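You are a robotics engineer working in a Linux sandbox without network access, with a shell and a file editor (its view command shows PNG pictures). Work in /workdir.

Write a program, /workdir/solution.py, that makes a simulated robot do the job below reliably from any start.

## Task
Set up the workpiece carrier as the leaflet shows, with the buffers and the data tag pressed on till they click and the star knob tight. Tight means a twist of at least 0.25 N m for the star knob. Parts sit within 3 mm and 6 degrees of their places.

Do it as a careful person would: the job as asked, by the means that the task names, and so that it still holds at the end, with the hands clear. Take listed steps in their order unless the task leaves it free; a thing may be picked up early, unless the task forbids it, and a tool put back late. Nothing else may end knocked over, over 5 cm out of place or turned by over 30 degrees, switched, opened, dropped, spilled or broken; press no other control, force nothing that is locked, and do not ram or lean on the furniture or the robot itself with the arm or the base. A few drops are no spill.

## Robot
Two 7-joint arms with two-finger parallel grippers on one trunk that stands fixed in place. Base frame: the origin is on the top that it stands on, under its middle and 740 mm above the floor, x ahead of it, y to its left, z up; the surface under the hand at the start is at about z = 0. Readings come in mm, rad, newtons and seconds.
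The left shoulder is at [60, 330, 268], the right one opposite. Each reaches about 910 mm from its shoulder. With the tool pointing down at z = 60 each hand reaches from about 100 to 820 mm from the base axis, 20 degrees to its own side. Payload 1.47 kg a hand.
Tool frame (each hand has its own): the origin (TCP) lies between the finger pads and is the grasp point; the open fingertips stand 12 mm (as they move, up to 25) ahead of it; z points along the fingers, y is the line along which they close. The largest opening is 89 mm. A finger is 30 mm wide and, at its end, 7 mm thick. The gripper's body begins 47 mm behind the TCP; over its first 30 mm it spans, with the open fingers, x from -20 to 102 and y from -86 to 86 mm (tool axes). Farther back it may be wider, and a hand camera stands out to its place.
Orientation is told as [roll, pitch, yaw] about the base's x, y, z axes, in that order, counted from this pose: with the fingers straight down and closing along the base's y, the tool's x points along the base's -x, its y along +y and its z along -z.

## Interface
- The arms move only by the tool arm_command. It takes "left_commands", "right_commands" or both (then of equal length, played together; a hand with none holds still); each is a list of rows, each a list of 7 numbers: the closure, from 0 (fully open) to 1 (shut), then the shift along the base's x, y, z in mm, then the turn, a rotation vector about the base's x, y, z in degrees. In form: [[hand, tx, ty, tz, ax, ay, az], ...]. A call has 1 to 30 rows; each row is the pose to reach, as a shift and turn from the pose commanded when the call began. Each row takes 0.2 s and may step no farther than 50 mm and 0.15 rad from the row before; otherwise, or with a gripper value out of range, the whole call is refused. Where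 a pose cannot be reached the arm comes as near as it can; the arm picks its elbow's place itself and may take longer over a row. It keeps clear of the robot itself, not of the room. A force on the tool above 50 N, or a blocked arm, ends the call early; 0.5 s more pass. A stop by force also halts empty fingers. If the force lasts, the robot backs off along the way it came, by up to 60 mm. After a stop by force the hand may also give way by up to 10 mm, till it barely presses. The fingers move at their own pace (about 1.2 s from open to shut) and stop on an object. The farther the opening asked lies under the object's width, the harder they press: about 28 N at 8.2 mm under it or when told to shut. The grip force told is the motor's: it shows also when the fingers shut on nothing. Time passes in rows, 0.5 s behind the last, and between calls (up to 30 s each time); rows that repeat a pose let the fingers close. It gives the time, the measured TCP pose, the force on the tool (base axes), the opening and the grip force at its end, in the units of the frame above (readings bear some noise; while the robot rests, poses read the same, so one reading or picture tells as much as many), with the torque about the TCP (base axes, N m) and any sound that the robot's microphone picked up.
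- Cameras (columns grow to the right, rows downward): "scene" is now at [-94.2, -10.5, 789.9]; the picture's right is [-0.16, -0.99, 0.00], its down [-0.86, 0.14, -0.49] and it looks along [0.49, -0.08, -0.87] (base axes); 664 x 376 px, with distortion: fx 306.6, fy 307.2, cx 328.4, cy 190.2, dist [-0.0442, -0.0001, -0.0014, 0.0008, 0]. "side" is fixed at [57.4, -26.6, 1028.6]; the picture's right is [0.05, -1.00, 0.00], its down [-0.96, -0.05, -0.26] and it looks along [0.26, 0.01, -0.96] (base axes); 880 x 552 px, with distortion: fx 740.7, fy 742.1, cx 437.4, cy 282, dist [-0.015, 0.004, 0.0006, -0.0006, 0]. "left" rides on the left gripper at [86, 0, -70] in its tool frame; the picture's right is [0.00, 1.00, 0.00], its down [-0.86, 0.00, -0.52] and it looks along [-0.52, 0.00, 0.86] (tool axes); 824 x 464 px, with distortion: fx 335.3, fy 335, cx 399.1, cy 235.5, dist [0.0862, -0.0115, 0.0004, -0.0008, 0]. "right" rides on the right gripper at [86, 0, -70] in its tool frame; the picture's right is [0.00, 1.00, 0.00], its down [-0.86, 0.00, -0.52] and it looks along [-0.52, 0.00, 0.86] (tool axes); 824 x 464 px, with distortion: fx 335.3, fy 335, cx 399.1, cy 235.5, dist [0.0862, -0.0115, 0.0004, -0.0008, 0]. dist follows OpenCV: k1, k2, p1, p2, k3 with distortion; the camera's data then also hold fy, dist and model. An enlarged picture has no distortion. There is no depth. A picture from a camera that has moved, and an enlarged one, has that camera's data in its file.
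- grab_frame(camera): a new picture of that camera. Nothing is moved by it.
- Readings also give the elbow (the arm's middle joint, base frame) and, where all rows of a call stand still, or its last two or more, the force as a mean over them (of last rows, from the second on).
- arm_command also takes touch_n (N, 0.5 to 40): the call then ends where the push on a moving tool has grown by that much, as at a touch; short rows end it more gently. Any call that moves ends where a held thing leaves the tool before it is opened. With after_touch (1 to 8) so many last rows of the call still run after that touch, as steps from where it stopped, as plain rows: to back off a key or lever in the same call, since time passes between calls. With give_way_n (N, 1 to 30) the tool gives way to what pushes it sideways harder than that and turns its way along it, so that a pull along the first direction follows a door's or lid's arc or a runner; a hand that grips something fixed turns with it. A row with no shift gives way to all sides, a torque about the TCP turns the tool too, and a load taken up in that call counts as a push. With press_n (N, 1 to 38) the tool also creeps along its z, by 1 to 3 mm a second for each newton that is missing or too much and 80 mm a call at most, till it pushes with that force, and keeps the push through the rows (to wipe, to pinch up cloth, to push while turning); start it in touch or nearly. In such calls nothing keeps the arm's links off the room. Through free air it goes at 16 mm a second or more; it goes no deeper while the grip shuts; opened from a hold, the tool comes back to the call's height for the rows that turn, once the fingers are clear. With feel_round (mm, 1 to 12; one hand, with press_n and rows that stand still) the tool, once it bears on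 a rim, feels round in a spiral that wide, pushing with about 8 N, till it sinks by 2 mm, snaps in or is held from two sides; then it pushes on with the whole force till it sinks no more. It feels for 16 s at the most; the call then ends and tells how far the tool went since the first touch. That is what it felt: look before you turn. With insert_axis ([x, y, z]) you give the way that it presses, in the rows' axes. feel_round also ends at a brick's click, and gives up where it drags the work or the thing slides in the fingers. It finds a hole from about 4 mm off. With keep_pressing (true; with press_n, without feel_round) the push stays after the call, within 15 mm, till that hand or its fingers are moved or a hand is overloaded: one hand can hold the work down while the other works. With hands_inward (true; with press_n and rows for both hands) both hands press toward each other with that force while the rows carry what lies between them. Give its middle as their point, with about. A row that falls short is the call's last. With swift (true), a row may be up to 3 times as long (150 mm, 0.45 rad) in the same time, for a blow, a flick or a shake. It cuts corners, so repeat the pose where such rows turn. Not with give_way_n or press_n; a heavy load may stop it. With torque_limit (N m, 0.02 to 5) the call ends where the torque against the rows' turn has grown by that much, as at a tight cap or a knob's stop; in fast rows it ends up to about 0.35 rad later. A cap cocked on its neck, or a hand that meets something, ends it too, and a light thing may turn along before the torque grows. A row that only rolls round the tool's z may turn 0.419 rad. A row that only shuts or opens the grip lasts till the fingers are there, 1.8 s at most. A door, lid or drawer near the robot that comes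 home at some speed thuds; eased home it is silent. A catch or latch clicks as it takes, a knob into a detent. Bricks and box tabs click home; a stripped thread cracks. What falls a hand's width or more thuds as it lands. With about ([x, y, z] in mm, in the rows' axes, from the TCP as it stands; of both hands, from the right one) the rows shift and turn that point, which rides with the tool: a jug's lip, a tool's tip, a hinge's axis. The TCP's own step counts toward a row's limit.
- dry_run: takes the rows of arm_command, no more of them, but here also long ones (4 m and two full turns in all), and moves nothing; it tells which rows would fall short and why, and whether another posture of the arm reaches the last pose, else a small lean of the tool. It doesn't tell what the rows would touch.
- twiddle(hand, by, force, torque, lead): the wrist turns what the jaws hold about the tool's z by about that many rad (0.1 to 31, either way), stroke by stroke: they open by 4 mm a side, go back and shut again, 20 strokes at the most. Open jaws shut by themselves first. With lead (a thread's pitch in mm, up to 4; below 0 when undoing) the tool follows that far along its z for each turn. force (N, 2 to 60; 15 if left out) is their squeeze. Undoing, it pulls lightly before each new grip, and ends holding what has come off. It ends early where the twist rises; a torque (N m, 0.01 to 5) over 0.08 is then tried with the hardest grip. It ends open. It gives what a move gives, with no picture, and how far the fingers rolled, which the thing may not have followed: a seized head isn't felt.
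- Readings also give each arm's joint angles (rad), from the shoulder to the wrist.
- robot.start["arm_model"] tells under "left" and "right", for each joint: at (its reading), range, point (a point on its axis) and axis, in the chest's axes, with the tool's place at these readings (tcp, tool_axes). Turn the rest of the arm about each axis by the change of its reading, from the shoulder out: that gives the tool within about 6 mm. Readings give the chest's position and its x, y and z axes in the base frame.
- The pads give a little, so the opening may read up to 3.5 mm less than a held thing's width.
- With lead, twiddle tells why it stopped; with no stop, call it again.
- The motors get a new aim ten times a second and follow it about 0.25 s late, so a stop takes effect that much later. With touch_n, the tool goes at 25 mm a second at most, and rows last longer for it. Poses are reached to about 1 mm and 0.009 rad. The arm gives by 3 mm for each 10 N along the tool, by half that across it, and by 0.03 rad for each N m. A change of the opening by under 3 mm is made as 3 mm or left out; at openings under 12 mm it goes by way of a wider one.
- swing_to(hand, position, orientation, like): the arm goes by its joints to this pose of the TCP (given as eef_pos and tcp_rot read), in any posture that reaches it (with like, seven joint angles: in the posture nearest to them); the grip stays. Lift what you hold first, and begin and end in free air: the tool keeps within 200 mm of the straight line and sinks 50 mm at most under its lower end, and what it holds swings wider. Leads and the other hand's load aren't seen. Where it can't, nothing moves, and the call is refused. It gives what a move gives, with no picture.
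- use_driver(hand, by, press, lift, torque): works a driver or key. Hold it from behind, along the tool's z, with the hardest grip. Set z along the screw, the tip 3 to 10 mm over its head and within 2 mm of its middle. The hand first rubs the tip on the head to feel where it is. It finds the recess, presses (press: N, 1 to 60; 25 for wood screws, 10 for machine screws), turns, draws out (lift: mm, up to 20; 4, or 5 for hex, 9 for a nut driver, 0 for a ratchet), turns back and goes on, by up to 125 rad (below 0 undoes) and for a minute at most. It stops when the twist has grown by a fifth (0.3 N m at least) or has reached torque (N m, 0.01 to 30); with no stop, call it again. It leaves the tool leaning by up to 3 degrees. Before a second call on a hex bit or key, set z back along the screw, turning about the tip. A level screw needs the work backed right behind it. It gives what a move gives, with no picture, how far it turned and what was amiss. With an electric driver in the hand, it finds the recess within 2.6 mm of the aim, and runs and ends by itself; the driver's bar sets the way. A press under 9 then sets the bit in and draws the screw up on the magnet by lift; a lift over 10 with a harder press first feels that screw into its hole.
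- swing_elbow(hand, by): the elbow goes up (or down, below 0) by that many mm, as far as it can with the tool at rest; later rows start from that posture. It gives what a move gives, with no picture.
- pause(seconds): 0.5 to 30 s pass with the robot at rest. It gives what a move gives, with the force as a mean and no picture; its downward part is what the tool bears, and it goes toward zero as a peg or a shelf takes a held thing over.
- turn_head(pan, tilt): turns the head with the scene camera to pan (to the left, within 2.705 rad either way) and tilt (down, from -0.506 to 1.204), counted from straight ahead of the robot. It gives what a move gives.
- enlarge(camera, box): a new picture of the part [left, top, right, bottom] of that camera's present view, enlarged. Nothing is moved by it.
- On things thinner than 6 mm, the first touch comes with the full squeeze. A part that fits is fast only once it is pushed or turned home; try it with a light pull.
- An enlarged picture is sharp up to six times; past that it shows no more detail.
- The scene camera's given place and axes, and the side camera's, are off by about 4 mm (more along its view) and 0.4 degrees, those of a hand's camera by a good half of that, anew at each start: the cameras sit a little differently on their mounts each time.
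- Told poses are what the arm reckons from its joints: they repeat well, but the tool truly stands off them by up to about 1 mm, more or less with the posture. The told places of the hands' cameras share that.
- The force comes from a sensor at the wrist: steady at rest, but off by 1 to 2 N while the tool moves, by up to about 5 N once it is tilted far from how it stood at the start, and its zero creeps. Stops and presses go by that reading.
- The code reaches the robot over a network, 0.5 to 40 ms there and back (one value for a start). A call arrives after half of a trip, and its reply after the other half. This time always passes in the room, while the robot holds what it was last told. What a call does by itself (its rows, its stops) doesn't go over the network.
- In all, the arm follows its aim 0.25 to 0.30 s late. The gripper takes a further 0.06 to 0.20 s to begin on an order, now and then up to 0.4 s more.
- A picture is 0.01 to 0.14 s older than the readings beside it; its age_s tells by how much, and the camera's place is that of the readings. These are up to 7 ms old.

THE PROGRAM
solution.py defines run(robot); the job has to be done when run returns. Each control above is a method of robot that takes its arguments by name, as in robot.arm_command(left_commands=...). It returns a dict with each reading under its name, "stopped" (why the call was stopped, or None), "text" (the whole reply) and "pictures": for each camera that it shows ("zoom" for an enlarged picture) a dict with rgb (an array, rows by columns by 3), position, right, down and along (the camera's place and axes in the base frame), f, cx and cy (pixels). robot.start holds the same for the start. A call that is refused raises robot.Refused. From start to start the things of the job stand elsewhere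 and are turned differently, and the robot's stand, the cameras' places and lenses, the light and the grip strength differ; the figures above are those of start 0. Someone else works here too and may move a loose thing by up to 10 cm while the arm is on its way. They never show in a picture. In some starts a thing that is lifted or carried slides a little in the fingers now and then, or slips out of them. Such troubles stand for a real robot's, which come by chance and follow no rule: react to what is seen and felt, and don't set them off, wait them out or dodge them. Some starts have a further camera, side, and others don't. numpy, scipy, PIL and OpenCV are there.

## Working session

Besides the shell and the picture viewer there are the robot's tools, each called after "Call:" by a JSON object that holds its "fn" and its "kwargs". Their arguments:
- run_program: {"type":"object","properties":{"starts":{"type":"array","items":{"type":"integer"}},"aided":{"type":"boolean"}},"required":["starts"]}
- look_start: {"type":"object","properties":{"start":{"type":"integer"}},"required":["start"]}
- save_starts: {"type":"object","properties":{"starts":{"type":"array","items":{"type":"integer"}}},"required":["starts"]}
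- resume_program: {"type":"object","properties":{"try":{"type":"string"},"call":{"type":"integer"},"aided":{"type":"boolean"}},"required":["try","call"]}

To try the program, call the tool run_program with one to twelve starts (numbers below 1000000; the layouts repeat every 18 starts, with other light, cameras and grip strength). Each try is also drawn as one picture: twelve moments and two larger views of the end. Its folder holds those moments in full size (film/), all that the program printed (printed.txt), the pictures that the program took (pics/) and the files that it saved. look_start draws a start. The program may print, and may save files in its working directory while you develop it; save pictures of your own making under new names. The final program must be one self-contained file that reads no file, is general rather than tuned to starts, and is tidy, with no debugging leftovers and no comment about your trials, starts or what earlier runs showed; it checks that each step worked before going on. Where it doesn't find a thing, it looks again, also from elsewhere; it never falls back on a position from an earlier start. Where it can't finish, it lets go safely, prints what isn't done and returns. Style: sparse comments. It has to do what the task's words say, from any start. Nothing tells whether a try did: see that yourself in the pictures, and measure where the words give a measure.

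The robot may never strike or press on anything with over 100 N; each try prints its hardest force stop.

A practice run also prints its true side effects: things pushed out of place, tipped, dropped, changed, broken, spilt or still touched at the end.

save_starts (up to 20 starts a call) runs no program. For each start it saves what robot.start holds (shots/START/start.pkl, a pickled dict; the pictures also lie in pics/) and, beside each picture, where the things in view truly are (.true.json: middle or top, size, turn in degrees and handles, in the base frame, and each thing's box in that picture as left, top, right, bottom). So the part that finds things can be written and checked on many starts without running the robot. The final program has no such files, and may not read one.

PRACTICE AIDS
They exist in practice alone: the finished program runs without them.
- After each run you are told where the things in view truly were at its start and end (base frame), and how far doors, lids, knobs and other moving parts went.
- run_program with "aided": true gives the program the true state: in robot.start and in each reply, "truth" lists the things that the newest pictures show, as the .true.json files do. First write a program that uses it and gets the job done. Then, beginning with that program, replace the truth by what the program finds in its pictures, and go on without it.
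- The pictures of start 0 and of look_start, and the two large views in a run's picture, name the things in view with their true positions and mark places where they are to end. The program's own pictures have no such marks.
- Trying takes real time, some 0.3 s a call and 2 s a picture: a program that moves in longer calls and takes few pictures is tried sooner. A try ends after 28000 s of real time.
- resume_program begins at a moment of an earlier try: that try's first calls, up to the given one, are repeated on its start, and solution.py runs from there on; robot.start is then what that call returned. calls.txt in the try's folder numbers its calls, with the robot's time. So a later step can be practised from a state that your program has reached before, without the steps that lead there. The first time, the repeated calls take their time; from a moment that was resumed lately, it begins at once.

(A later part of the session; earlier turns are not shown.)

```bash
cd /workdir; cat src/e_finding.py; ls runs/042_start153 | head -5; ls runs/042_start153 | grep -E "o1(14|15|50|51)"
```

```text
# ---------------------------------------------------------------- finding things

CELL = 4.0
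AREA = np.stack(np.meshgrid(np.arange(20, 700, CELL), np.arange(-800, 800, CELL), [0.0], indexing='ij'), -1)[:, :, 0]
INNER, SEARCHED = (np.abs(AREA[..., 1]) < limit for limit in (620, 740))
DOUBTFUL = 35
REVERSAL = {'buffer': 20, 'tag': 13, 'thin pin': 48, 'thick pin': 48}
TINT = {'buffer': 'black', 'thick pin': 'black', 'tag': 'yellow', 'bush': 'yellow', 'knob': 'red',
        'washer': 'plain', 'thin pin': 'plain', 'nest': 'blue'}


def plan_views(views, images, z, solids=()):
    """Each image as a map of the area at height z; NaN where its view does not see."""
    points = (AREA + UP * np.asarray(z)[..., None]).reshape(-1, 3)
    maps = [np.where(view.sees(points, solids).reshape(AREA.shape[:2]),
                     sample(image.astype(np.float32), view.project(points).reshape(*AREA.shape[:2], 2)), np.nan)
            for view, image in zip(views, images)]
    return np.array(maps)


def tint_map(views, tint, z, solids=()):
    return plan_views(views, [view.tints[tint] for view in views], z, solids)


def mean_seen(maps):
    return np.nansum(maps, 0) / np.maximum(np.isfinite(maps).sum(0), 1)


def peaks(scores, spacing, least):
    cells = np.argwhere((scores == ndimage.maximum_filter(scores, int(2 * spacing / CELL) + 1)) & (scores > least))
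    return sorted(map(tuple, cells), key=lambda cell: -scores[cell])


def rectangles(filled, inner, outer, turns, least=0.25):
    """Poses on the table at which the inner rectangle is filled and the rest of the outer one is empty."""
    reach = int(norm(outer[1][:2]) / CELL) + 3
    grid = np.stack(np.meshgrid(*[np.arange(-reach, reach + 1) * CELL] * 2, [0], indexing='ij'), -1)[:, :, 0]
    scores = []
    for turn in turns:
        inside, around = (ramp(distance(grid @ turn_z(turn), (T, half + 99 * UP, False)), CELL / 2, -CELL / 2)
                          for T, half, _ in (inner, outer))
        kernel = inside / inside.sum() - (around - inside) / (around - inside).sum()
        scores.append(cv2.filter2D(np.float32(filled), -1, np.float32(kernel), borderType=cv2.BORDER_CONSTANT))
    scores = np.array(scores)
    return [pose(AREA[i, j], turn_z(turns[scores[:, i, j].argmax()])) for i, j in peaks(scores.max(0), 60, least)]


def rate_flat(thing, views, solids, riders):
    solids = solids + solids_of(Thing(rider.kind, thing.T @ rider.seat) for rider in riders)
    refine(thing, views, (14, 9, 6, 4), UPRIGHT if thing.kind == 'nest' else FLAT, solids)
    share, length = np.transpose([own_support(thing, view, (4, 2.5, 1.5), FLAT, solids) for view in views])
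    thing.score = share @ length / (length.sum() + 5)
    return thing


def find_flat(kind, views, others, known=None, riders=()):
    """The best fit for the carrier, a board or the nest, clear of the others; None if there is none."""
    length, width, top = PLATES[kind][0]
    inner, outer = (box((0, 0, 0), (length + rim, width + rim, 0)) for rim in (0, 30))
    solids, options = solids_of(others), []
    likely = -90 if 'board' in kind else heading(known.T) if known and kind == 'carrier' else None
    if known:
        thing = rate_flat(Thing(kind, known.T), views, solids, riders)
        options.append((thing.score + 0.12, thing) if thing.score > 0.3 else (0.4, Thing(kind, known.T)))
    for level in (0, 30) if kind == 'nest' else (0,):
        filled = mean_seen(tint_map(views, TINT.get(kind, 'covered'), top + level))
        places = [T for T in rectangles(filled, inner, outer, range(0, 180, 4))
                  if all(norm(T[:2, 3] - other.T[:2, 3]) > 120 for other in others if 'nest' not in (kind, other.kind))]
        for T, turn in itertools.product(places[:4], range(0, 360, 90 if 'board' in kind else 180)):
            thing = rate_flat(Thing(kind, shifted(T, UP * level) @ pose(R=turn_z(turn))), views, solids, riders)
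            askew = 0 if likely is None else 1 - np.cos(np.radians(heading(thing.T) - likely))
            if thing.score > 0.25:
                options.append((thing.score - 0.15 * askew, thing))
    return max(options, key=rating, default=(0, None))[1]


def find_leaflet(views, solids):
    """Finds the foot of the leaflet, which faces the robot."""
    white = mean_seen(tint_map(views, 'white', 0, solids))
    places = rectangles(white, box((0, 6, 0), (420, 12, 0)), box((0, 0, 0), (450, 24, 0)), range(-130, -50, 2), 0.45)
    return [refine(Thing('leaflet', T), views, (10, 6, 4), FLAT) for T in places[:1]]


def find_clutter(views, things):
    """Boxes round whatever else covers the mat, flat ones beside the table, and a map of the bare inner mat."""
    solids = ROBOT_SOLIDS + solids_of(things)
    maps = tint_map(views, 'covered', 0, solids)
    bare = np.nan_to_num(maps, nan=1).min(0) < 0.5
    covered = ndimage.binary_closing(~bare & (np.isfinite(maps).any(0) | ~INNER), iterations=2)
    covered = ndimage.binary_opening(covered, iterations=7)
    boxes, band = [], 8
    for row in range(0, len(covered), band):
        for run, in ndimage.find_objects(ndimage.label(covered[row:row + band].mean(0) > 0.5)[0]):
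            low, high = AREA[row, run.start], AREA[row, run.stop - 1] + [band * CELL, 0, 80 * INNER[row, run].any()]
            boxes.append(box((low + high) / 2, high - low))
    return boxes, bare & INNER


def spots(views, tint, things, clutter):
    """Places of that tint where the pictures show edges that the known things do not account for."""
    covers = ROBOT_SOLIDS + solids_of(t for t in things if t.kind not in PLATES)
    covers += [(T, half + 15, False) for T, half, _ in clutter]
    covers += [(t.T @ LABELS[t.kind][0], *LABELS[t.kind][1:]) for t in things if t.kind in LABELS]
    images = []
    for view in views:
        edges = ramp(view.edges, 0.4, 0.8).astype(np.float32)
        for thing in (t for t in things if t.kind in PLATES):
            points = outline(thing.kind, apply(inverse(thing.T), view.eye), 1)[0]
            pixels = view.project(apply(thing.T, np.vstack([points, points * [1, 1, 0]])))
            for pixel in pixels.round().astype(int).tolist():
                cv2.circle(edges, pixel, 3, 0, -1)
        grid = np.indices(edges.shape)[::-1, 1::3, 1::3].transpose(1, 2, 0)
        covered = hidden(view.ground(grid.reshape(-1, 2)), view.eye, covers + view.fingers, 4).reshape(grid.shape[:2])
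        free = cv2.resize(np.float32(~covered), tuple(view.size))
        blobs = [cv2.GaussianBlur(image * free, (0, 0), width * view.scale(view.ground(view.size[None] / 2)[0]))
                 for image, width in ((edges, 12), (np.float32(view.tints[tint]), 7))]
        images.append(np.sqrt(blobs[0] * blobs[1]))
    level = ground_level(AREA, things) + 14
    tall = ROBOT_SOLIDS + solids_of(t for t in things if t.kind == 'leaflet')
    scores = mean_seen(plan_views(views, images, level, tall)) * SEARCHED
    return [AREA[cell] + UP * level[cell] for cell in peaks(scores, 12, 0.08)]


def axis_choices(kind, perched):
    tilts = (0, 14, 27, 40, 53, 66, 78, 90, 106, 122, 140, 160, 180)
    if 'pin' in kind:
        tilts = range(0, 181, 10) if perched else (0, 90)
    counts = [max(1, round((48 if 'pin' in kind else 26) * np.sin(np.radians(tilt)))) for tilt in tilts]
    return [turn_z(360 * k / count) @ turn_y(tilt) for tilt, count in zip(tilts, counts) for k in range(count)]


@functools.lru_cache(None)
def template(kind, slant):
    """The outline and some inner points, about the thing's middle, as seen from that many degrees off its axis."""
    shape = 'plain knob' if kind == 'knob' else kind
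    points, tangents, weights = round_outline(shape, turn_y(slant) @ [0, 0.01, 400], 2.5)
    levels = np.linspace(2, height(kind) - 2, 3)
    inner = np.vstack([circle(6) * 0.7 * np.interp(z, *np.array(PROFILES[kind]).T[::-1]) + UP * z for z in levels])
    return points - UP * height(kind) / 2, tangents, weights, inner - UP * height(kind) / 2


class Patch:
    """A view's surroundings of a point, at one pixel to the mm, as evidence for edges and tints."""
    HALF = 64

    def __init__(self, view, point, solids):
        self.point, self.range = point, norm(view.eye - point)
        self.axes = turn_onto(UP, point - view.eye)
        plane = np.indices((2 * self.HALF,) * 2)[::-1].transpose(1, 2, 0) - self.HALF
        places = point + plane @ self.axes[:, :2].T
        self.seen = view.sees(places.reshape(-1, 3), solids).reshape(places.shape[:2])
        rgb = sample(view.smooth(0.8 if view.scale(point) < 2.2 else 1.6), view.project(places))
        edges = [cv2.GaussianBlur(cv2.dilate(layer, np.ones((3, 3))), (0, 0), 0.9) for layer in edge_layers(rgb)]
        edges = [layer - np.maximum(1.1 * cv2.GaussianBlur(layer, (0, 0), 5), 0.3) for layer in edges]
        self.edges = np.array(edges) * self.seen
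        self.tints = tints(rgb, view.hand.mat)

    def flatten(self, offsets):
        local = offsets @ self.axes
        return local[:, :2] / (1 + local[:, 2:] / self.range)

    def scores(self, kind, turns, heights, shifts):
        """Evidence for the thing, for each of its turns, with its middle at that height and each shift."""
        tint = np.minimum(self.tints[TINT[kind]] - 0.5, 0.5 * (TINT[kind] != 'plain')) * self.seen
        layers = np.float32(np.concatenate([self.edges, tint[None]])).ravel()
        size = 2 * self.HALF
        steps = self.flatten(shifts).round().astype(int) @ [1, size]
        result = []
        for R, z in zip(turns, heights):
            back = -self.axes[:, 2] @ R
            points, tangents, weights, inner = template(kind, 5 * round(angle_between(back, UP) / 5))
            R = R @ turn_z(np.degrees(np.arctan2(back[1], back[0])))
            pixels = self.flatten(np.vstack([points, inner]) @ R.T + UP * (z - self.point[2])).round().astype(int)
            along = tangents @ R.T @ self.axes
            layer = np.r_[np.round(np.arctan2(along[:, 0], -along[:, 1]) * 8 / np.pi).astype(int) % 8, [8] * len(inner)]
            cells = layer * size * size + (pixels + self.HALF) @ [1, size]
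            result.append(np.r_[weights, [1.0] * len(inner)] @ layers.take(cells[:, None] + steps, mode='clip'))
        return np.array(result)


def resting_heights(kind, R, levels):
    """The heights of the thing's middle where it lies on one of the levels or stands in a hole there."""
    lift = -((part_cloud(kind) - UP * height(kind) / 2) @ R[2]).min()
    sunk = [level - SHANK[kind] for level in levels if kind in SHANK and R[2, 2] > 0.99 and level > SHANK[kind]]
    return [level + lift for level in [*levels, *sunk]]


def gleam(view, pin, solids):
    """Evidence for a polished pin, whose edges are faint: it stands out from the ground all along."""
    spine = apply(pin.T, np.arange(0.5, height(pin.kind))[:, None] * UP)
    across = np.cross(pin.axis, unit(pin.centre - view.eye))
    offsets = np.r_[-22, -18, 18, 22, np.arange(-3.5, 4)]
    pixels = view.project(spine[:, None] + offsets[:, None] * unit(across))
    light = np.log(sample(view.smooth(0.8), pixels).mean(2) + 20)
    contrast = np.maximum(np.abs(light[:, 4:] - np.median(light[:, :4])).max(1), np.ptp(light[:, 4:], axis=1))
    return (2 * ramp(contrast, 0.15, 0.4) - 1.4)[view.sees(spine, solids)].sum() * norm(across)


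def ring_misfit(view, buffer, solids):
    """A penalty for a buffer whose pale ring shows on what should be its under side, or is missing on its top."""
    facing = unit(view.eye - buffer.centre) @ buffer.axis
    ring, rubber = (apply(buffer.T, circle(16) * r + UP * height('buffer') * (facing > 0)) for r in (8, 14))
    light = np.log(sample(view.smooth(0.8), view.project(np.array([ring, rubber]))).mean(2) + 20)
    pale = ramp(light[0] - light[1], 0.15, 0.4)
    return 35 * abs(facing) * np.mean(np.abs(pale - (facing > 0)) * view.sees(ring, solids))


def evidence(thing, views, solids):
    """How much of the pictures the thing explains, in mm of edge for each view that sees it."""
    total = []
    for view in views:
        share, length = own_support(thing, view, (1.5,), CAMERA_PLAY, solids)
        inner = apply(thing.T, template(thing.kind, 0)[3] + UP * height(thing.kind) / 2)
        inner = inner[view.sees(inner, solids)]
        if len(inner) > 4:
            tint = tints(sample(view.smooth(0.8), view.project(inner)[None]), view.hand.mat)[TINT[thing.kind]].mean()
            total.append((share - 0.3) * length - 150 * max(0.55 - tint, 0)
                         + (gleam(view, thing, solids) if thing.kind == 'thin pin' else 0)
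                         - (ring_misfit(view, thing, solids) if thing.kind == 'buffer' else 0))
    return sum(total) / max(len(total), 1.5)


def implausibility(thing, things):
    """A penalty for a thing that floats, sinks into another or leans on nothing."""
    points = apply(thing.T, part_cloud(thing.kind))
    room = np.min([distance(points, solid) for solid in solids_of(things) + ROBOT_SOLIDS], 0)
    holes = (apply(t.T, [x, y, 0]) for t in things if t.kind in PLATES for x, y, _ in PLATES[t.kind][1])
    if (thing.kind in SHANK and abs(thing.axis[2]) > 0.98 and thing.T[2, 3] > 3
            and any(norm((hole - thing.centre)[:2]) < 4 for hole in holes)):
        return 6 * (thing.tilt > 100)
    misfit = max(abs(min(room.min(), points[:, 2].min())) - 2.5, 0)
    leaning = room[points[:, 2] > points[:, 2].min() + 4].min() < 3
    resting = min(abs(thing.tilt - tilt) for tilt in RESTING_TILTS[thing.kind]) < 8
    return 6 * misfit + 20 * (not leaning and not resting) + 6 * (thing.tilt > 100)


def ranked(things):
    return sorted(things, key=lambda thing: -thing.score)


def reversed_pose(thing):
    return thing.T @ pose(UP * REVERSAL[thing.kind], turn_y(180))


def judged(kind, T, views, things):
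    solids = ROBOT_SOLIDS + solids_of(things)
    thing = refine(Thing(kind, T), views, (3, 2, 1.5, 1), (5, 5, 5, 0.1, 0.1, 0.3), solids)
    if kind == 'washer' and thing.tilt > 90:
        thing.T = thing.T @ pose(UP * height(kind), turn_y(180))
    thing.score = evidence(thing, views, solids) - implausibility(thing, things)
    return thing


def search(kinds, point, views, things, keep=3, perched=False):
    """Poses of things of these kinds that rest near the point, the best first; perched ones may rest on others."""
    views = [view for view in views if view.sees(point + circle(6) * 10, ROBOT_SOLIDS).sum() > 2]
    covers = ROBOT_SOLIDS + solids_of(t for t in things if t.kind not in PLATES)
    patches = [Patch(view, point, covers) for view in views]
    shifts = np.stack(np.meshgrid(*[np.arange(-16, 17, 1.6)] * 2, [0]), -1).reshape(-1, 3)
    under = [t for t in things if t.kind in PROFILES and t.tilt < 5 and norm((t.centre - point)[:2]) < 20]
    levels = {*ground_level(point + shifts, things), *(t.T[2, 3] + height(t.kind) for t in under)}
    found = []
    for kind in kinds if views else ():
        turns, heights = zip(*[(R, z + lift) for R in axis_choices(kind, perched)
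                               for z in resting_heights(kind, R, levels)
                               for lift in ((-9, -5, 0, 5) if perched else (0,))])
        scores = sum(patch.scores(kind, turns, heights, shifts) for patch in patches)
        taken = []
        for k in np.argsort(-scores.max(1)):
            if all(angle_between(turns[k][:, 2], turns[j][:, 2]) > 20 or abs(heights[k] - heights[j]) > 5
                   for j in taken):
                taken.append(k)
            if len(taken) == keep:
                break
        options = [judged(kind, pose([*(point + shifts[scores[k].argmax()])[:2], heights[k]], turns[k] @ turn_z(spin))
                          @ pose(-UP * height(kind) / 2), views, things)
                   for k in taken for spin in ((0, 20, 40) if kind == 'knob' else (0,))]
        for _ in range(3 * (kind in REVERSAL)):
            best = ranked(options)[0]
            options.append(judged(kind, reversed_pose(best), views, things))
            if options[-1].score < best.score:
                break
        found += options
    return ranked(found)


def find_parts(views, wanted, things, clutter, ruled_out=(), remembered=()):
    """Finds the wanted number of each kind of round part among the known things."""
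    parts = []
    for tint in ('red', 'yellow', 'black', 'plain'):
        kinds = [kind for kind in wanted if wanted[kind] and TINT[kind] == tint and kind in PROFILES]
        if not kinds:
            continue
        most = 14 if tint == 'plain' else sum(wanted[kind] for kind in kinds) + 4
        places = spots(views, tint, things + parts, clutter)[:most]
        options = [thing for point in places for thing in search(kinds, point, views, things + parts)]
        for thing in ranked(options + [thing for thing in remembered if thing.kind in kinds]):
            taken = parts + [other for other in ruled_out if other.kind == thing.kind]
            if (thing.score > 0 and sum(part.kind == thing.kind for part in parts) < wanted[thing.kind]
                    and all(norm(thing.centre - other.centre) > 20 for other in taken)):
                parts.append(thing)
    return parts


def nest_fits(poses, views, things):
    options = [refine(Thing('nest', T @ pose(R=turn_z(turn))), views, (8, 5, 3, 2, 1))
               for T in poses for turn in (0, 180)]
    for option in options:
        option.score = 150 * (edge_support(option, views, solids_of(things))[0] - 0.25)
    return ranked(options)


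def identify(thing, views, things, clutter=()):
    """Explanations of what close views show at the thing's place, or else nearby; the best first."""
    if thing.kind == 'nest':
        options = nest_fits([thing.T @ pose(R=turn_y(tilt)) for tilt in (0, -10, 10)], views, things)
        if options[0].score < 55:
            place = (find_flat('nest', views, things) or thing).T
            rolled = [pose([*place[:2, 3], level], place[:3, :3] @ rot([roll, 0, 0]))
                      for level in (15, 35) for roll in (-0.55, 0, 0.55)]
            options = ranked(options + nest_fits(rolled, views, things))
        return options
    alike = [kind for kind in KIT if TINT[kind] == TINT[thing.kind]]
    options = ranked(search(alike, thing.centre, views, things, 4) + [judged(thing.kind, thing.T, views, things)])
    if options[0].score < DOUBTFUL:
        options = ranked(options + search([thing.kind], thing.centre, views, things, 6, perched=True)
                         + find_parts(views, {thing.kind: 1}, things, clutter))
    if norm(options[0].centre - thing.centre) > 8:
        options = ranked(options + search(alike, options[0].centre, views, things, 4))
    return options


def settle(thing, views, solids):
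    """Takes a thing that nearly stands or lies for one that does so exactly, and fits it again."""
    nearest = 90 * round(thing.tilt / 90)
    freedom = (5, 5, 5, 0.1, 0.1, 0.3)
    if abs(thing.tilt - nearest) < (3 if thing.kind == 'nest' else 7):
        axis = unit(thing.axis * ([1, 1, 0] if nearest == 90 else UP))
        thing.T = pose(thing.centre - axis * height(thing.kind) / 2, turn_onto(thing.axis, axis) @ thing.T[:3, :3])
        freedom = freedom if nearest == 90 else UPRIGHT
    return refine(thing, views, (1.5, 1, 0.8), freedom, solids)
calls.txt
film
film.png
log.txt
o009_inspect_buffer.jpg
o150_inspect_nest.jpg
o151_inspect_nest.jpg
```

```bash
cd /workdir; cat src/g_cell.py
```

```text
# ---------------------------------------------------------------- looking

# Poses from which a hand sees its half of the table: x, y, z, bearing and lean; each round looks from elsewhere.
SURVEYS = [((335, 290, 380, 180, 19), (255, 135, 390, 0, 12)),
           ((345, 400, 385, 180, 24), (290, 140, 390, 0, 5)),
           ((330, 170, 385, 180, 22), (300, 380, 390, 0, 10))]
PLATE_KINDS = ('carrier', 'board B', 'board A')


def zoom_box(T, point, zoom):
    """The part of a hand camera's picture that lies round the point."""
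    local = apply(inverse(T @ CAMERA), point)
    ray = local[:2] / local[2]
    half = np.array([412, 232]) / zoom
    middle = np.clip([399, 235] + 335 * ray * (1 + 0.08 * ray @ ray), half, [824, 464] - half)
    return [int(value) for value in np.r_[middle - half, middle + half]]


def view_pose(eye, point, yaw):
    """A pose of the tool whose camera, at eye, has the point well clear of the fingers; None if it would not."""
    sight = turn_z(-yaw) @ (point - eye)
    R = tool(yaw, np.clip(23 - np.degrees(np.arctan2(sight[0], -sight[2])), 0, 55))
    T = pose(eye - R @ CAMERA[:3, 3], R)
    x, y, z = apply(inverse(T @ CAMERA), point)
    return T if abs(x) < 0.7 * z and -0.45 * z < y < 0.02 * z else None


class Cell:
    """The robot and what it knows of the things on the table."""

    def __init__(self, robot):
        self.robot, self.reply = robot, robot.start
        self.things, self.clutter, self.ruled_out, self.tried, self.stations, self.nudged = [], [], [], [], [], []
        self.fast = self.refit = False
        self.bare = None
        self.rounds = itertools.cycle(SURVEYS)
        self.hands = Hand(self, 'left'), Hand(self, 'right')

    def ask(self, name, **arguments):
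        try:
            reply = getattr(self.robot, name)(**arguments)
        except self.robot.Refused as refusal:
            raise Trouble(f'{name} was refused: {refusal}')
        heard = ' '.join(line for line in reply['text'].splitlines() if line.startswith('heard'))
        for sound in re.findall('snap|click|pop', heard):
            self.fast = sound != 'pop'
        return reply

    def call(self, name, **arguments):
        self.reply = self.ask(name, **arguments)
        return self.reply

    def first(self, kind):
        return next((thing for thing in self.things if thing.kind == kind), None)

    def others(self, but=None):
        left_out = [but, *(hand.held for hand in self.hands)]
        return [thing for thing in self.things if thing not in left_out]

    def solids(self, but=None):
        return ROBOT_SOLIDS + self.clutter + self.backdrop()[:1] + solids_of(self.others(but))

    def room(self, but=None):
        return Room(KEEP_OFF + self.solids(but))

    def backdrop(self):
        """The wall, taken to stand right behind the leaflet, and the leaflet."""
        leaflet = self.first('leaflet')
        return [box((leaflet.T[0, 3] + 250, 0, 500), (100, 3000, 1000)), *leaflet.solids()] if leaflet else []

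    def fitted(self):
        return [thing for thing in self.things if thing.seat is not None]

    def bare_mat(self, but):
        bare = self.bare.copy()
        for solid in solids_of(thing for thing in self.others(but) if thing.kind in KIT):
            bare &= distance(AREA * [1, 1, 0] + UP * solid[0][2, 3], solid) > 0
        return bare

    def move_carrier(self, T):
        self.first('carrier').T = T
        for thing in self.fitted():
            thing.T = T @ thing.seat

    def use(self, hand):
        for other in self.hands:
            if other is not hand:
                other.park()

    def picture(self, hand, box):
        reply = self.ask('enlarge', camera=hand.name, box=box)
        return View(reply['pictures']['zoom'], hand, hand.T, hand.gap)

    def close_up(self, hand, point, zoom):
        return self.picture(hand, zoom_box(hand.T, point, zoom))

    def look(self, hand, point, zoom, earlier=(), high=250, out=140, yaws=(180, 135, 225, 90, 270)):
        """Goes and takes a picture of the point, from another side than the earlier ones; None if it cannot."""
        options, solids, room = [], self.solids(), self.room()
        for bearing in circle(12):
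            eye = point * [1, 1, 0] + out * bearing + UP * high
            if any(angle_between(bearing, (view.eye - point) * [1, 1, 0]) < 80 for view in earlier):
                continue
            blocked = hidden(point + circle(8) * 12, eye, [s for s in solids if distance(point, s) > 3], 0).mean()
            for T in (view_pose(eye, point, yaw) for yaw in yaws):
                if T is not None and room.clearance(T, OPEN) > 20:
                    options.append((hand.effort(T) + 2 * blocked, T))
        for cost, T in sorted(options, key=rating)[:6]:
            if np.isfinite(cost) and hand.go(T):
                return self.close_up(hand, point, zoom)
        return None

    def overview(self):
        views, poses = [], next(self.rounds)
        for hand in self.hands:
            own = []
            self.use(hand)
            for x, y, z, yaw, lean in poses:
                T = pose([x, y * hand.side, z], tool(yaw, lean))
                if not (self.things or own) or not hand.go(T):
                    hand.swing(T)
                hand.raise_elbow()
                own.append(self.picture(hand, [100, 0, 700, 338]))
            if hand.mat is None:
                hand.mat = np.mean([mat_colour(view) for view in own], 0)
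            views += own
            hand.park()
        return views

    def map_table(self):
        """Finds the flat things, the leaflet and the clutter, and calibrates the cameras on them."""
        views = []
        for _ in SURVEYS:
            views += self.overview()
            flats = []
            for kind in ('nest', *PLATE_KINDS):
                flats += filter(None, [find_flat(kind, views, flats)])
            plates, leaflet = [thing for thing in flats if thing.kind != 'nest'], find_leaflet(views, solids_of(flats))
            if leaflet and sum(plate.score > 0.36 for plate in plates) == 3:
                break
        if len(plates) < 3 or not leaflet:
            raise Trouble('the carrier, a board or the leaflet is not in sight')
        self.things = flats + leaflet
        calibrate(views + self.carrier_views(), plates, (8, 6, 4, 3, 2, 1.5, 1))
        self.clutter, self.bare = find_clutter(views, self.things)
        return views

    def survey(self):
        """Looks over the whole table for everything that is not yet fitted."""
        if self.bare is None:
            self.things = []
            views = self.map_table()
        else:
            views = self.overview()
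            for kind in ('nest', *PLATE_KINDS):
                known = self.first(kind)
                flats = [t for t in self.things if t.kind in PLATES and t.kind != kind and t.seat is None]
                if known not in self.fitted():
                    found = find_flat(kind, views, flats, known, self.fitted() * (kind == 'carrier'))
                    self.things = [thing for thing in [*self.things, found] if thing and thing is not known]
        remembered = [thing for thing in self.things if thing.kind in PROFILES and thing.seat is None]
        self.things = [thing for thing in self.things if thing not in remembered]
        for thing in self.things:
            if thing.kind in PLATES and thing.seat is None and thing.score > 0.3:
                refine(thing, views, (5, 3, 2, 1.5), UPRIGHT if thing.kind == 'nest' else FLAT, self.solids(but=thing))
        self.move_carrier(self.first('carrier').T)
        for thing in remembered:
            thing.score = min(thing.score, 22)
        wanted = {kind: count - sum(thing.kind == kind for thing in self.fitted()) for kind, count in KIT.items()}
        self.things += find_parts(views, wanted, self.things, self.clutter, self.ruled_out, remembered)

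    def carrier_views(self):
        middle, views = apply(self.first('carrier').T, UP * PLATE_TOP), []
        for hand in self.hands:
            own = []
            for yaws in ((180,), (90 * hand.side, 60 * hand.side)):
                own += filter(None, [self.look(hand, middle, 1.2, own, 270, 80, yaws)])
            views += own
            hand.park()
        return views

    def further_view(self, thing, views):
        for hand in sorted(self.hands, key=lambda hand: -hand.side * thing.centre[1]):
            self.use(hand)
            view = self.look(hand, thing.centre, 1.4 if thing.kind == 'nest' else 2.6, views)
            if view:
                return [view]
        return []

    def inspect(self, thing):
        """Looks at a loose thing from side after side, till its pose is beyond doubt, and corrects it."""
        views, others = self.further_view(thing, []), self.others(but=thing)
        for _ in range(3):
            views += self.further_view(thing, views)
            best, *rest = identify(thing, views, others, self.clutter)
            log('inspect', thing.kind, thing.centre, [v.n for v in views], [(o.kind, round(o.tilt), round(o.score)) for o in [best, *rest[:3]]], best.centre) #DEV
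            if best.kind != thing.kind or best.score < 15:
                break
            rivals = [other for other in rest if other.kind != best.kind or angle_between(other.axis, best.axis) > 25
                      or other.kind == 'nest' and other.T[:3, 0] @ best.T[:3, 0] < 0]
            moved, thing.T = norm(best.centre - thing.centre), best.T
            if moved < 25 and best.score > max([DOUBTFUL] + [rival.score + 9 for rival in rivals]):
                break
        if best.kind != thing.kind or best.score < 28:
            self.things.remove(thing)
            self.ruled_out.append(thing)
            raise Trouble(f'the {thing.kind} is not where it was seen')
        thing.T, thing.score = settle(best, views, solids_of(others)).T, best.score
        afloat = apply(thing.T, part_cloud(thing.kind))[:, 2].min() - ground_level(thing.centre, others)
        if abs(afloat) < 1.5:
            thing.T = shifted(thing.T, -UP * afloat)
        log_views('inspect', views, [thing], thing.centre) #DEV
        return views
```

```bash
cd /workdir; python3 mont.py 2 0.6 v/m.png runs/042_start153/o150_inspect_nest.jpg runs/042_start153/o151_inspect_nest.jpg; cat src/h_job.py
```

```text
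# ---------------------------------------------------------------- the job

# The leaflet's steps: the part and its seat on the carrier.
STEPS = ([('buffer', (*at, PLATE_TOP)) for at in STUDS] + [('tag', (*TAG_PEG, PLATE_TOP))]
         + [('bush', (*at, 6)) for at in BUSH_HOLES]
         + [('thin pin', (*BUSH_HOLES[0], 11)), ('thick pin', (*BUSH_HOLES[1], 11))]
         + [('nest', (0, 0, 41)), ('washer', (0, 0, 57)), ('knob', (0, 0, 65))])
# How high above its seat a part meets its post or hole, and how low it has to get to count as threaded on.
MEETS = {'buffer': 15, 'tag': 9, 'bush': 14, 'thin pin': 18, 'thick pin': 18, 'nest': 36, 'washer': 20, 'knob': 12}
ENTERED = {'buffer': 8, 'tag': 4, 'bush': 4, 'thin pin': 6, 'thick pin': 6, 'nest': 4, 'washer': 6, 'knob': 10.3}
HOVER = 18
PATIENCE = 12
FASTENED = ('buffer', 'tag', 'knob')
PRESS_N = (33, 40)
KNOB_TORQUE = 0.4
KNOB_LEVEL = STEPS[-1][1][2] + height('knob') + fingertip(40) - 13
THREAD_PITCH = 1.25


def pick(cell, thing, plan, views):
    hand = plan.hand
    view = cell.close_up(hand, thing.centre, 1.3 if thing.kind == 'nest' else 2.5)
    solids, before = cell.solids(but=thing), thing.T
    alone = refine(Thing(thing.kind, before), [view], (3, 2, 1), (2, 2, 0.5, 0.01, 0.01, 0.03), solids)
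    share, length = edge_support(alone, [view], solids)
    log('pregrasp', view.n, round(share, 2), round(length), alone.centre - thing.centre) #DEV
    log_views('pregrasp', [view], [alone], thing.centre) #DEV
    if share < 0.3 and length > 30:
        raise Trouble(f'the {thing.kind} has moved')
    settle(thing, views + [view], solids)
    goal = shifted(plan.pick, thing.centre - apply(before, UP * height(thing.kind) / 2))
    hand.move(backed(goal, APPROACH))
    stopped = hand.shift(goal[:3, 3] - hand.T[:3, 3], step=4, touch_n=7)
    log('  down', goal[:3, 3] - hand.T[:3, 3], bool(stopped), thing.centre, round(thing.tilt)) #DEV
    if (goal[:3, 3] - hand.T[:3, 3]) @ goal[:3, 2] > 2.5:
        raise Trouble(f'the fingers met something beside the {thing.kind}')
    if stopped:
        hand.shift(-goal[:3, 2])
    hand.set_opening(plan.grip.width - 9)
    log('  shut', hand.gap, plan.grip.width, hand.reading('wrist_force')) #DEV
    if not -5 < hand.gap - plan.grip.width < 3:
        raise Trouble(f'the {thing.kind} is not between the fingers')
    hand.held, hand.origin = thing, hand.T
    hand.grip = inverse(plan.grip.T @ pose(apply(inverse(goal), hand.T[:3, 3]) * [1, 0, 1]))
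    cell.refit = False
    if hand.shift(UP * max(30, MEETS[thing.kind] + 6), step=5, touch_n=15) and hand.holds():
        hand.shift(hand.origin[:3, 3] - hand.T[:3, 3], step=3, touch_n=5)
        let_go(hand, plan.opening)
    if not hand.holds():
        raise Trouble(f'the {thing.kind} did not come along')


def let_go(hand, opening):
    if hand.held:
        hand.held.T, hand.held.squeeze = hand.T @ hand.grip, 1.0
    hand.set_opening(opening)
    hand.held = None
    hand.shift(-APPROACH * hand.T[:3, 2])


def carry(hand, goal, then):
    if not hand.go(goal, then):
        hand.park()
        if not hand.go(goal, then):
            raise Trouble(f'there is no way to carry the {hand.held.kind}')
    hand.raise_elbow()
    if not hand.holds():
        raise Trouble(f'the {hand.held.kind} slipped out')


def set_down(hand, place):
    carry(hand, shifted(place, UP * 30), [place])
    if not hand.shift(-UP * 22, step=5, touch_n=5):
        hand.shift(place[:3, 3] - hand.T[:3, 3] - UP, step=1.2, touch_n=3)
    log('set down', place[:3, 3] - hand.T[:3, 3], bool(hand.cell.reply['stopped']), hand.reading('wrist_force')) #DEV
    let_go(hand, hand.gap + 11)


def track_carrier(cell, view, covers):
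    """The carrier's pose as this view shows it, with the view's own error in height and slant."""
    known = cell.first('carrier').T
    carrier = refine(Thing('carrier', known), [view], (5, 3.5, 2.5, 1.5, 1, 0.8), (1.5, 1.5, 0.7, 0.0015, 0.0015, 0.01),
                     covers, cell.fitted())
    riders = [Thing(thing.kind, carrier.T @ thing.seat) for thing in cell.fitted()]
    share, length = edge_support(carrier, [view], covers + solids_of(riders))
    log('carrier', view.n, round(share, 2), round(length), carrier.T[:3, 3] - known[:3, 3], round(heading(carrier.T) - heading(known), 2)) #DEV
    if share < 0.45 * length / (length + 10):
        raise Trouble('the carrier has moved')
    cell.move_carrier(pose(carrier.T[:3, 3] * [1, 1, 0], turn_z(heading(carrier.T))))
    return carrier.T


def measure_held(hand, view):
    """Finds the part between the fingers, where it may have slid or turned."""
    part, options = hand.held, []
    spin = 0.004 if part.kind in PLATES else 0.1
    for slid, tilt, freedom in [(0, 0, 0.004)] + [(slid, tilt, 0.15) for slid in (0, 6) for tilt in (0, -10, 10)]:
        option = Thing(part.kind, shifted(hand.T, -UP * slid) @ pose(R=turn_y(tilt)) @ hand.grip)
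        option.squeeze = min((hand.gap + 0.8) / 38, 1) if part.kind == 'buffer' else 1
        refine(option, [view], (5, 3, 2, 1.3, 0.8), (2, 0.7, 2, 0.002, freedom, spin))
        options.append((edge_support(option, [view])[0] - 0.07 * bool(options), option))
    share, best = max(options, key=rating)
    log('in hand', round(share, 2), np.array([o[0] for o in options]), (inverse(hand.T) @ best.T - hand.grip)[:3, 3], round(best.tilt, 1)) #DEV
    if share < 0.35:
        raise Trouble(f'the {part.kind} has shifted in the fingers')
    part.T, part.squeeze, hand.grip = best.T, best.squeeze, inverse(hand.T) @ best.T


def aim(cell, hand, seat):
    """Measures the held part and the carrier in one picture; gives the tool's pose with the part in its seat."""
    part = hand.held
    view = cell.close_up(hand, apply(hand.T @ hand.grip, UP * height(part.kind) / 2), 1.3)
    measure_held(hand, view)
    home = track_carrier(cell, view, part.solids()) @ seat
    log_views('aim', [view], [part, Thing('carrier', home @ inverse(seat))]) #DEV
    if part.kind in PROFILES:
        home = pose(home[:3, 3], turn_onto(part.axis, UP) @ part.T[:3, :3])
    return home @ inverse(hand.grip)


def lower(hand, goal, force):
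    """Lowers the held part till it bears with that force; gives the height that is left to the goal."""
    hand.shift(UP * (goal[2, 3] - hand.T[2, 3] - 1.5), step=1.6, touch_n=force)
    log('  lower', force, hand.T[:3, 3] - goal[:3, 3], bool(hand.cell.reply['stopped'])) #DEV
    if not hand.holds():
        raise Trouble(f'the {hand.held.kind} slipped out')
    return hand.T[2, 3] - goal[2, 3]


def insert(cell, hand, seat):
    """Lowers the held part into its seat; where it meets the rim, aims anew and then probes round."""
    kind, hover = hand.held.kind, hand.T
    for offsets in (np.zeros((1, 3)), np.zeros((1, 3)), circle(5) * 1.3, circle(8) * 2.4):
        goal = aim(cell, hand, seat)
        for offset in offsets:
            above = shifted(goal, UP * (MEETS[kind] + 4) + offset)
            hand.move(above)
            if norm(above[:2, 3] - hand.T[:2, 3]) > 0.4:
                hand.move(above)
            if any(lower(hand, goal, force) <= ENTERED[kind] for force in (6, 15)):
                return
            if hand.shift(UP * (above[2, 3] - hand.T[2, 3]), step=3, touch_n=15):
                raise Trouble(f'the {kind} is jammed')
        hand.shift(UP * (hover[2, 3] - hand.T[2, 3]))
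    raise Trouble(f'the {kind} does not go into its seat')


def screw_on(cell, hand):
    """Turns the knob till the twist has risen; tells whether it has."""
    for _ in range(6):
        reply = cell.call('twiddle', hand=hand.name, by=31, force=25, torque=KNOB_TORQUE, lead=THREAD_PITCH)
        log('  twiddle', hand.T[:3, 3], reply['stopped']) #DEV
        hand.opening, hand.held = hand.gap, None
        if reply['stopped']:
            return 'torque asked' in reply['stopped']
        hand.shift(UP * min(KNOB_LEVEL - hand.T[2, 3], 0), step=3, touch_n=6)
    return False


def check_seat(cell, hand, thing, seat):
    point = apply(cell.first('carrier').T @ seat, UP * height(thing.kind))
    steep = angle_between((hand.T @ CAMERA)[:3, 3] - point, UP) < 18
    view = steep and cell.look(hand, point, 1.6) or cell.close_up(hand, point, 1.3)
    thing.seat, solids = None, cell.solids(but=thing)
    home = track_carrier(cell, view, thing.solids()) @ seat

    def fitting(T):
        option = refine(Thing(thing.kind, T), [view], (3, 2, 1.2, 0.8), (0.1, 0.1, 5, 0.001, 0.001, 0.3), solids)
        share, length = edge_support(option, [view], solids)
        return (share - 0.3) * length, share, option

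    allowed = ENTERED[thing.kind] if thing.kind in FASTENED and not cell.fast else 2.5
    guesses = itertools.product(np.arange(0, allowed, 3.5), range(0, 60 if thing.kind == 'knob' else 1, 15))
    score, share, seen = max((fitting(home @ pose(UP * lift, turn_z(spin))) for lift, spin in guesses),
                             key=lambda option: option[1])
    log('seat', thing.kind, round(share, 2), seen.T[:3, 3] - home[:3, 3], round(seen.tilt, 1)) #DEV
    log_views('seat', [view], [seen, cell.first('carrier')]) #DEV
    if share < 0.42 or not -2.5 < seen.T[2, 3] - home[2, 3] < allowed:
        raise Trouble(f'the {thing.kind} is not in its seat')
    if thing.kind in REVERSAL and fitting(reversed_pose(seen))[0] > score + 3:
        raise Trouble(f'the {thing.kind} may be upside down')
    thing.seat, thing.T = seat, cell.first('carrier').T @ seat


def fit(cell, plan, seat):
    hand, thing = plan.hand, plan.hand.held
    carry(hand, shifted(plan.place, UP * (MEETS[thing.kind] + HOVER)), [plan.place])
    insert(cell, hand, seat)
    if thing.kind == 'knob':
        cell.fast = screw_on(cell, hand)
        thing.T = cell.first('carrier').T @ seat
    let_go(hand, max(hand.opening, hand.gap + 6, plan.grip.width + 6))
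    check_seat(cell, hand, thing, seat)


def fasten(cell, thing):
    """Presses or screws home, with an empty hand, a part that sits on its post."""
    room = cell.room(but=thing)
    opening, reach = (56, fingertip(40) - 11) if thing.kind == 'knob' else (0, fingertip(0) + 3)
    poses = [pose(thing.T[:3, 3] + UP * (height(thing.kind) + reach), tool(yaw, lean)) for yaw in range(0, 360, 30)
             for lean in ((0,) if thing.kind == 'knob' else (0, -15, 15))]
    options = [(hand.effort(T) + tightness(T, [opening], room) + 8 * abs(T[2, 0]), hand, T)
               for hand in cell.hands for T in poses]
    for cost, hand, T in sorted(options, key=rating)[:8]:
        cell.use(hand)
        hand.opening = opening
        if np.isfinite(cost) and hand.go(shifted(T, UP * 40), [T]):
            hand.set_opening(opening)
            known, seat = cell.first('carrier').T, thing.seat
            track_carrier(cell, cell.close_up(hand, thing.centre, 1.3), [])
            hand.move(shifted(cell.first('carrier').T @ inverse(known) @ T, UP * 12))
            if thing.kind == 'knob':
                hand.shift(-UP * 12, step=2, touch_n=6)
                cell.fast = screw_on(cell, hand)
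            for force in PRESS_N if thing.kind != 'knob' else ():
                if not cell.fast:
                    hand.shift(-UP * 32, step=1.2, touch_n=force)
            log('  fasten', hand.T[:3, 3] - T[:3, 3], cell.fast) #DEV
            hand.shift(UP * APPROACH)
            hand.set_opening(70)
            return check_seat(cell, hand, thing, seat)
    raise Trouble(f'the {thing.kind} is out of reach')


def shove(cell, thing):
    for hand, pushed, T, travel in itertools.islice(shoves(cell, thing), 60):
        cell.use(hand)
        hand.opening = 0
        log('shove', hand.name, pushed.kind, T[:3, 3], T[:3, 2], travel) #DEV
        if hand.go(backed(T, APPROACH), [T, shifted(T, travel)]):
            hand.set_opening(0)
            if hand.shift(T[:3, 3] - hand.T[:3, 3], step=3, touch_n=5) and norm(T[:3, 3] - hand.T[:3, 3]) > 3:
                raise Trouble(f'the fingers met something beside the {thing.kind}')
            hand.shift(travel, step=3, touch_n=8 if pushed is thing else 25)
            log('  shoved', hand.T[:3, 3] - T[:3, 3], cell.reply['stopped'], hand.reading('wrist_force')) #DEV
            pushed.T = shifted(pushed.T, (hand.T[:3, 3] - T[:3, 3]) * [1, 1, 0])
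            hand.shift(-3 * unit(travel))
            let_go(hand, 0)
            if pushed is not thing:
                cell.nudged.append(pushed.kind)
                cell.survey()
            return
    raise Trouble(f'the {thing.kind} cannot be grasped')


def handle(cell, thing, seat):
    """Takes the thing to its seat, or one stage nearer to upright."""
    views, home = cell.inspect(thing), cell.first('carrier').T @ seat
    offset = inverse(home) @ thing.T
    if (thing.tilt < 8 and norm(offset[:2, 3]) < 3.5 and (thing.kind != 'nest' or offset[0, 0] > 0.99)
            and offset[2, 3] < (ENTERED[thing.kind] + 1 if thing.kind in FASTENED else 2.5) and not cell.refit):
        thing.seat = seat
        cell.fast &= thing.kind != 'knob' or offset[2, 3] < 2.5
        return
    for plan in plans(cell, thing, home):
        cell.use(plan.hand)
        plan.hand.opening = plan.opening
        above, onward = backed(plan.pick, APPROACH), [plan.pick, shifted(plan.pick, UP * 30)]
        log('plan', plan.hand.name, round(plan.cost, 2), 'b', plan.grip.lean, 'w', plan.grip.width, round(plan.opening - plan.grip.width), 'final' * (plan.station is None), plan.pick[:3, 2], plan.place[:3, 3].round(), plan.place[:3, 2]) #DEV
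        if plan.hand.go(above, onward) and plan.hand.in_reach(plan.hand.legs([above, *onward])):
            cell.tried.append(plan)
            pick(cell, thing, plan, views)
            if plan.station is None:
                return fit(cell, plan, seat)
            set_down(plan.hand, plan.place)
            cell.stations.append(plan.station)
            return cell.tried.pop()
    shove(cell, thing)


def recover(cell):
    """Puts back what a hand still holds and takes the hands clear."""
    for hand in cell.hands:
        try:
            if hand.held and hand.holds():
                set_down(hand, hand.origin)
        except Trouble:
            if hand.holds():
                hand.shift(-UP * 140, step=5, touch_n=4)
        if hand.held or hand.T[2, 3] < 110:
            let_go(hand, hand.gap + 10)


def presume_fallen(cell, thing, seat):
    """Takes a part that was last known in the air to have come straight down."""
    home = cell.first('carrier').T @ seat
    if norm((thing.centre - home[:3, 3])[:2]) < 6 and thing.tilt < 10:
        thing.T = home
    elif thing.centre[2] > 60:
        thing.T = shifted(thing.T, UP * (ground_level(thing.centre, cell.others(but=thing)) + 12 - thing.centre[2]))


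def choose(cell, kind, home):
    """The part for this seat: one that is already there, or else the easiest loose one."""
    loose = [thing for thing in cell.things if thing.kind == kind and thing.seat is None]
    if not loose:
        cell.ruled_out = []
        raise Trouble(f'no {kind} is in sight')
    return min(loose, key=lambda thing: (norm((thing.centre - home[:3, 3])[:2]) > 25, thing.score < 25,
                                         thing.tilt // 10, -thing.score))


def do_step(cell, kind, seat):
    cell.fast, cell.refit, cell.tried, cell.ruled_out, cell.stations = False, False, [], [], []
    thing, troubles, stale = None, 0, cell.bare is None
    for _ in range(40):
        try:
            if stale:
                cell.survey()
                log_things(cell) #DEV
                stale = False
            if thing is None or thing.seat is None:
                thing = choose(cell, kind, cell.first('carrier').T @ seat)
                handle(cell, thing, seat)
            if thing.seat is not None and kind in FASTENED and not cell.fast:
                fasten(cell, thing)
                if not cell.fast:
                    if kind != 'knob':
                        # A part that does not click is looked at again, taken off and put on anew.
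                        thing.seat, cell.refit = None, True
                    raise Trouble(f'the {kind} is not fast yet')
            if thing.seat is not None:
                return True
        except (Trouble, ValueError) as trouble:
            print(f'{trouble}; looking again')
            log('TROUBLE', trouble) #DEV
            with contextlib.suppress(Trouble):
                recover(cell)
            if thing and thing.seat is None:
                presume_fallen(cell, thing, seat)
            troubles, stale = troubles + 1, True
            if troubles > PATIENCE:
                break
    return False


def run(robot):
    cell = Cell(robot)
    log_start(cell) #DEV
    for hand in cell.hands:
        with contextlib.suppress(Trouble):
            hand.move(pose([min(hand.T[0, 3], 400), hand.T[1, 3], 380], hand.T[:3, :3]))
    for number, (kind, at) in enumerate(STEPS):
        log('=== step', number, kind); log_step(cell, number) #DEV
        if not do_step(cell, kind, pose(at)):
            print('not done:', ', '.join(kind for kind, _ in STEPS[number:]))
            break
    for hand in cell.hands:
        with contextlib.suppress(Trouble):
            hand.park()
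```

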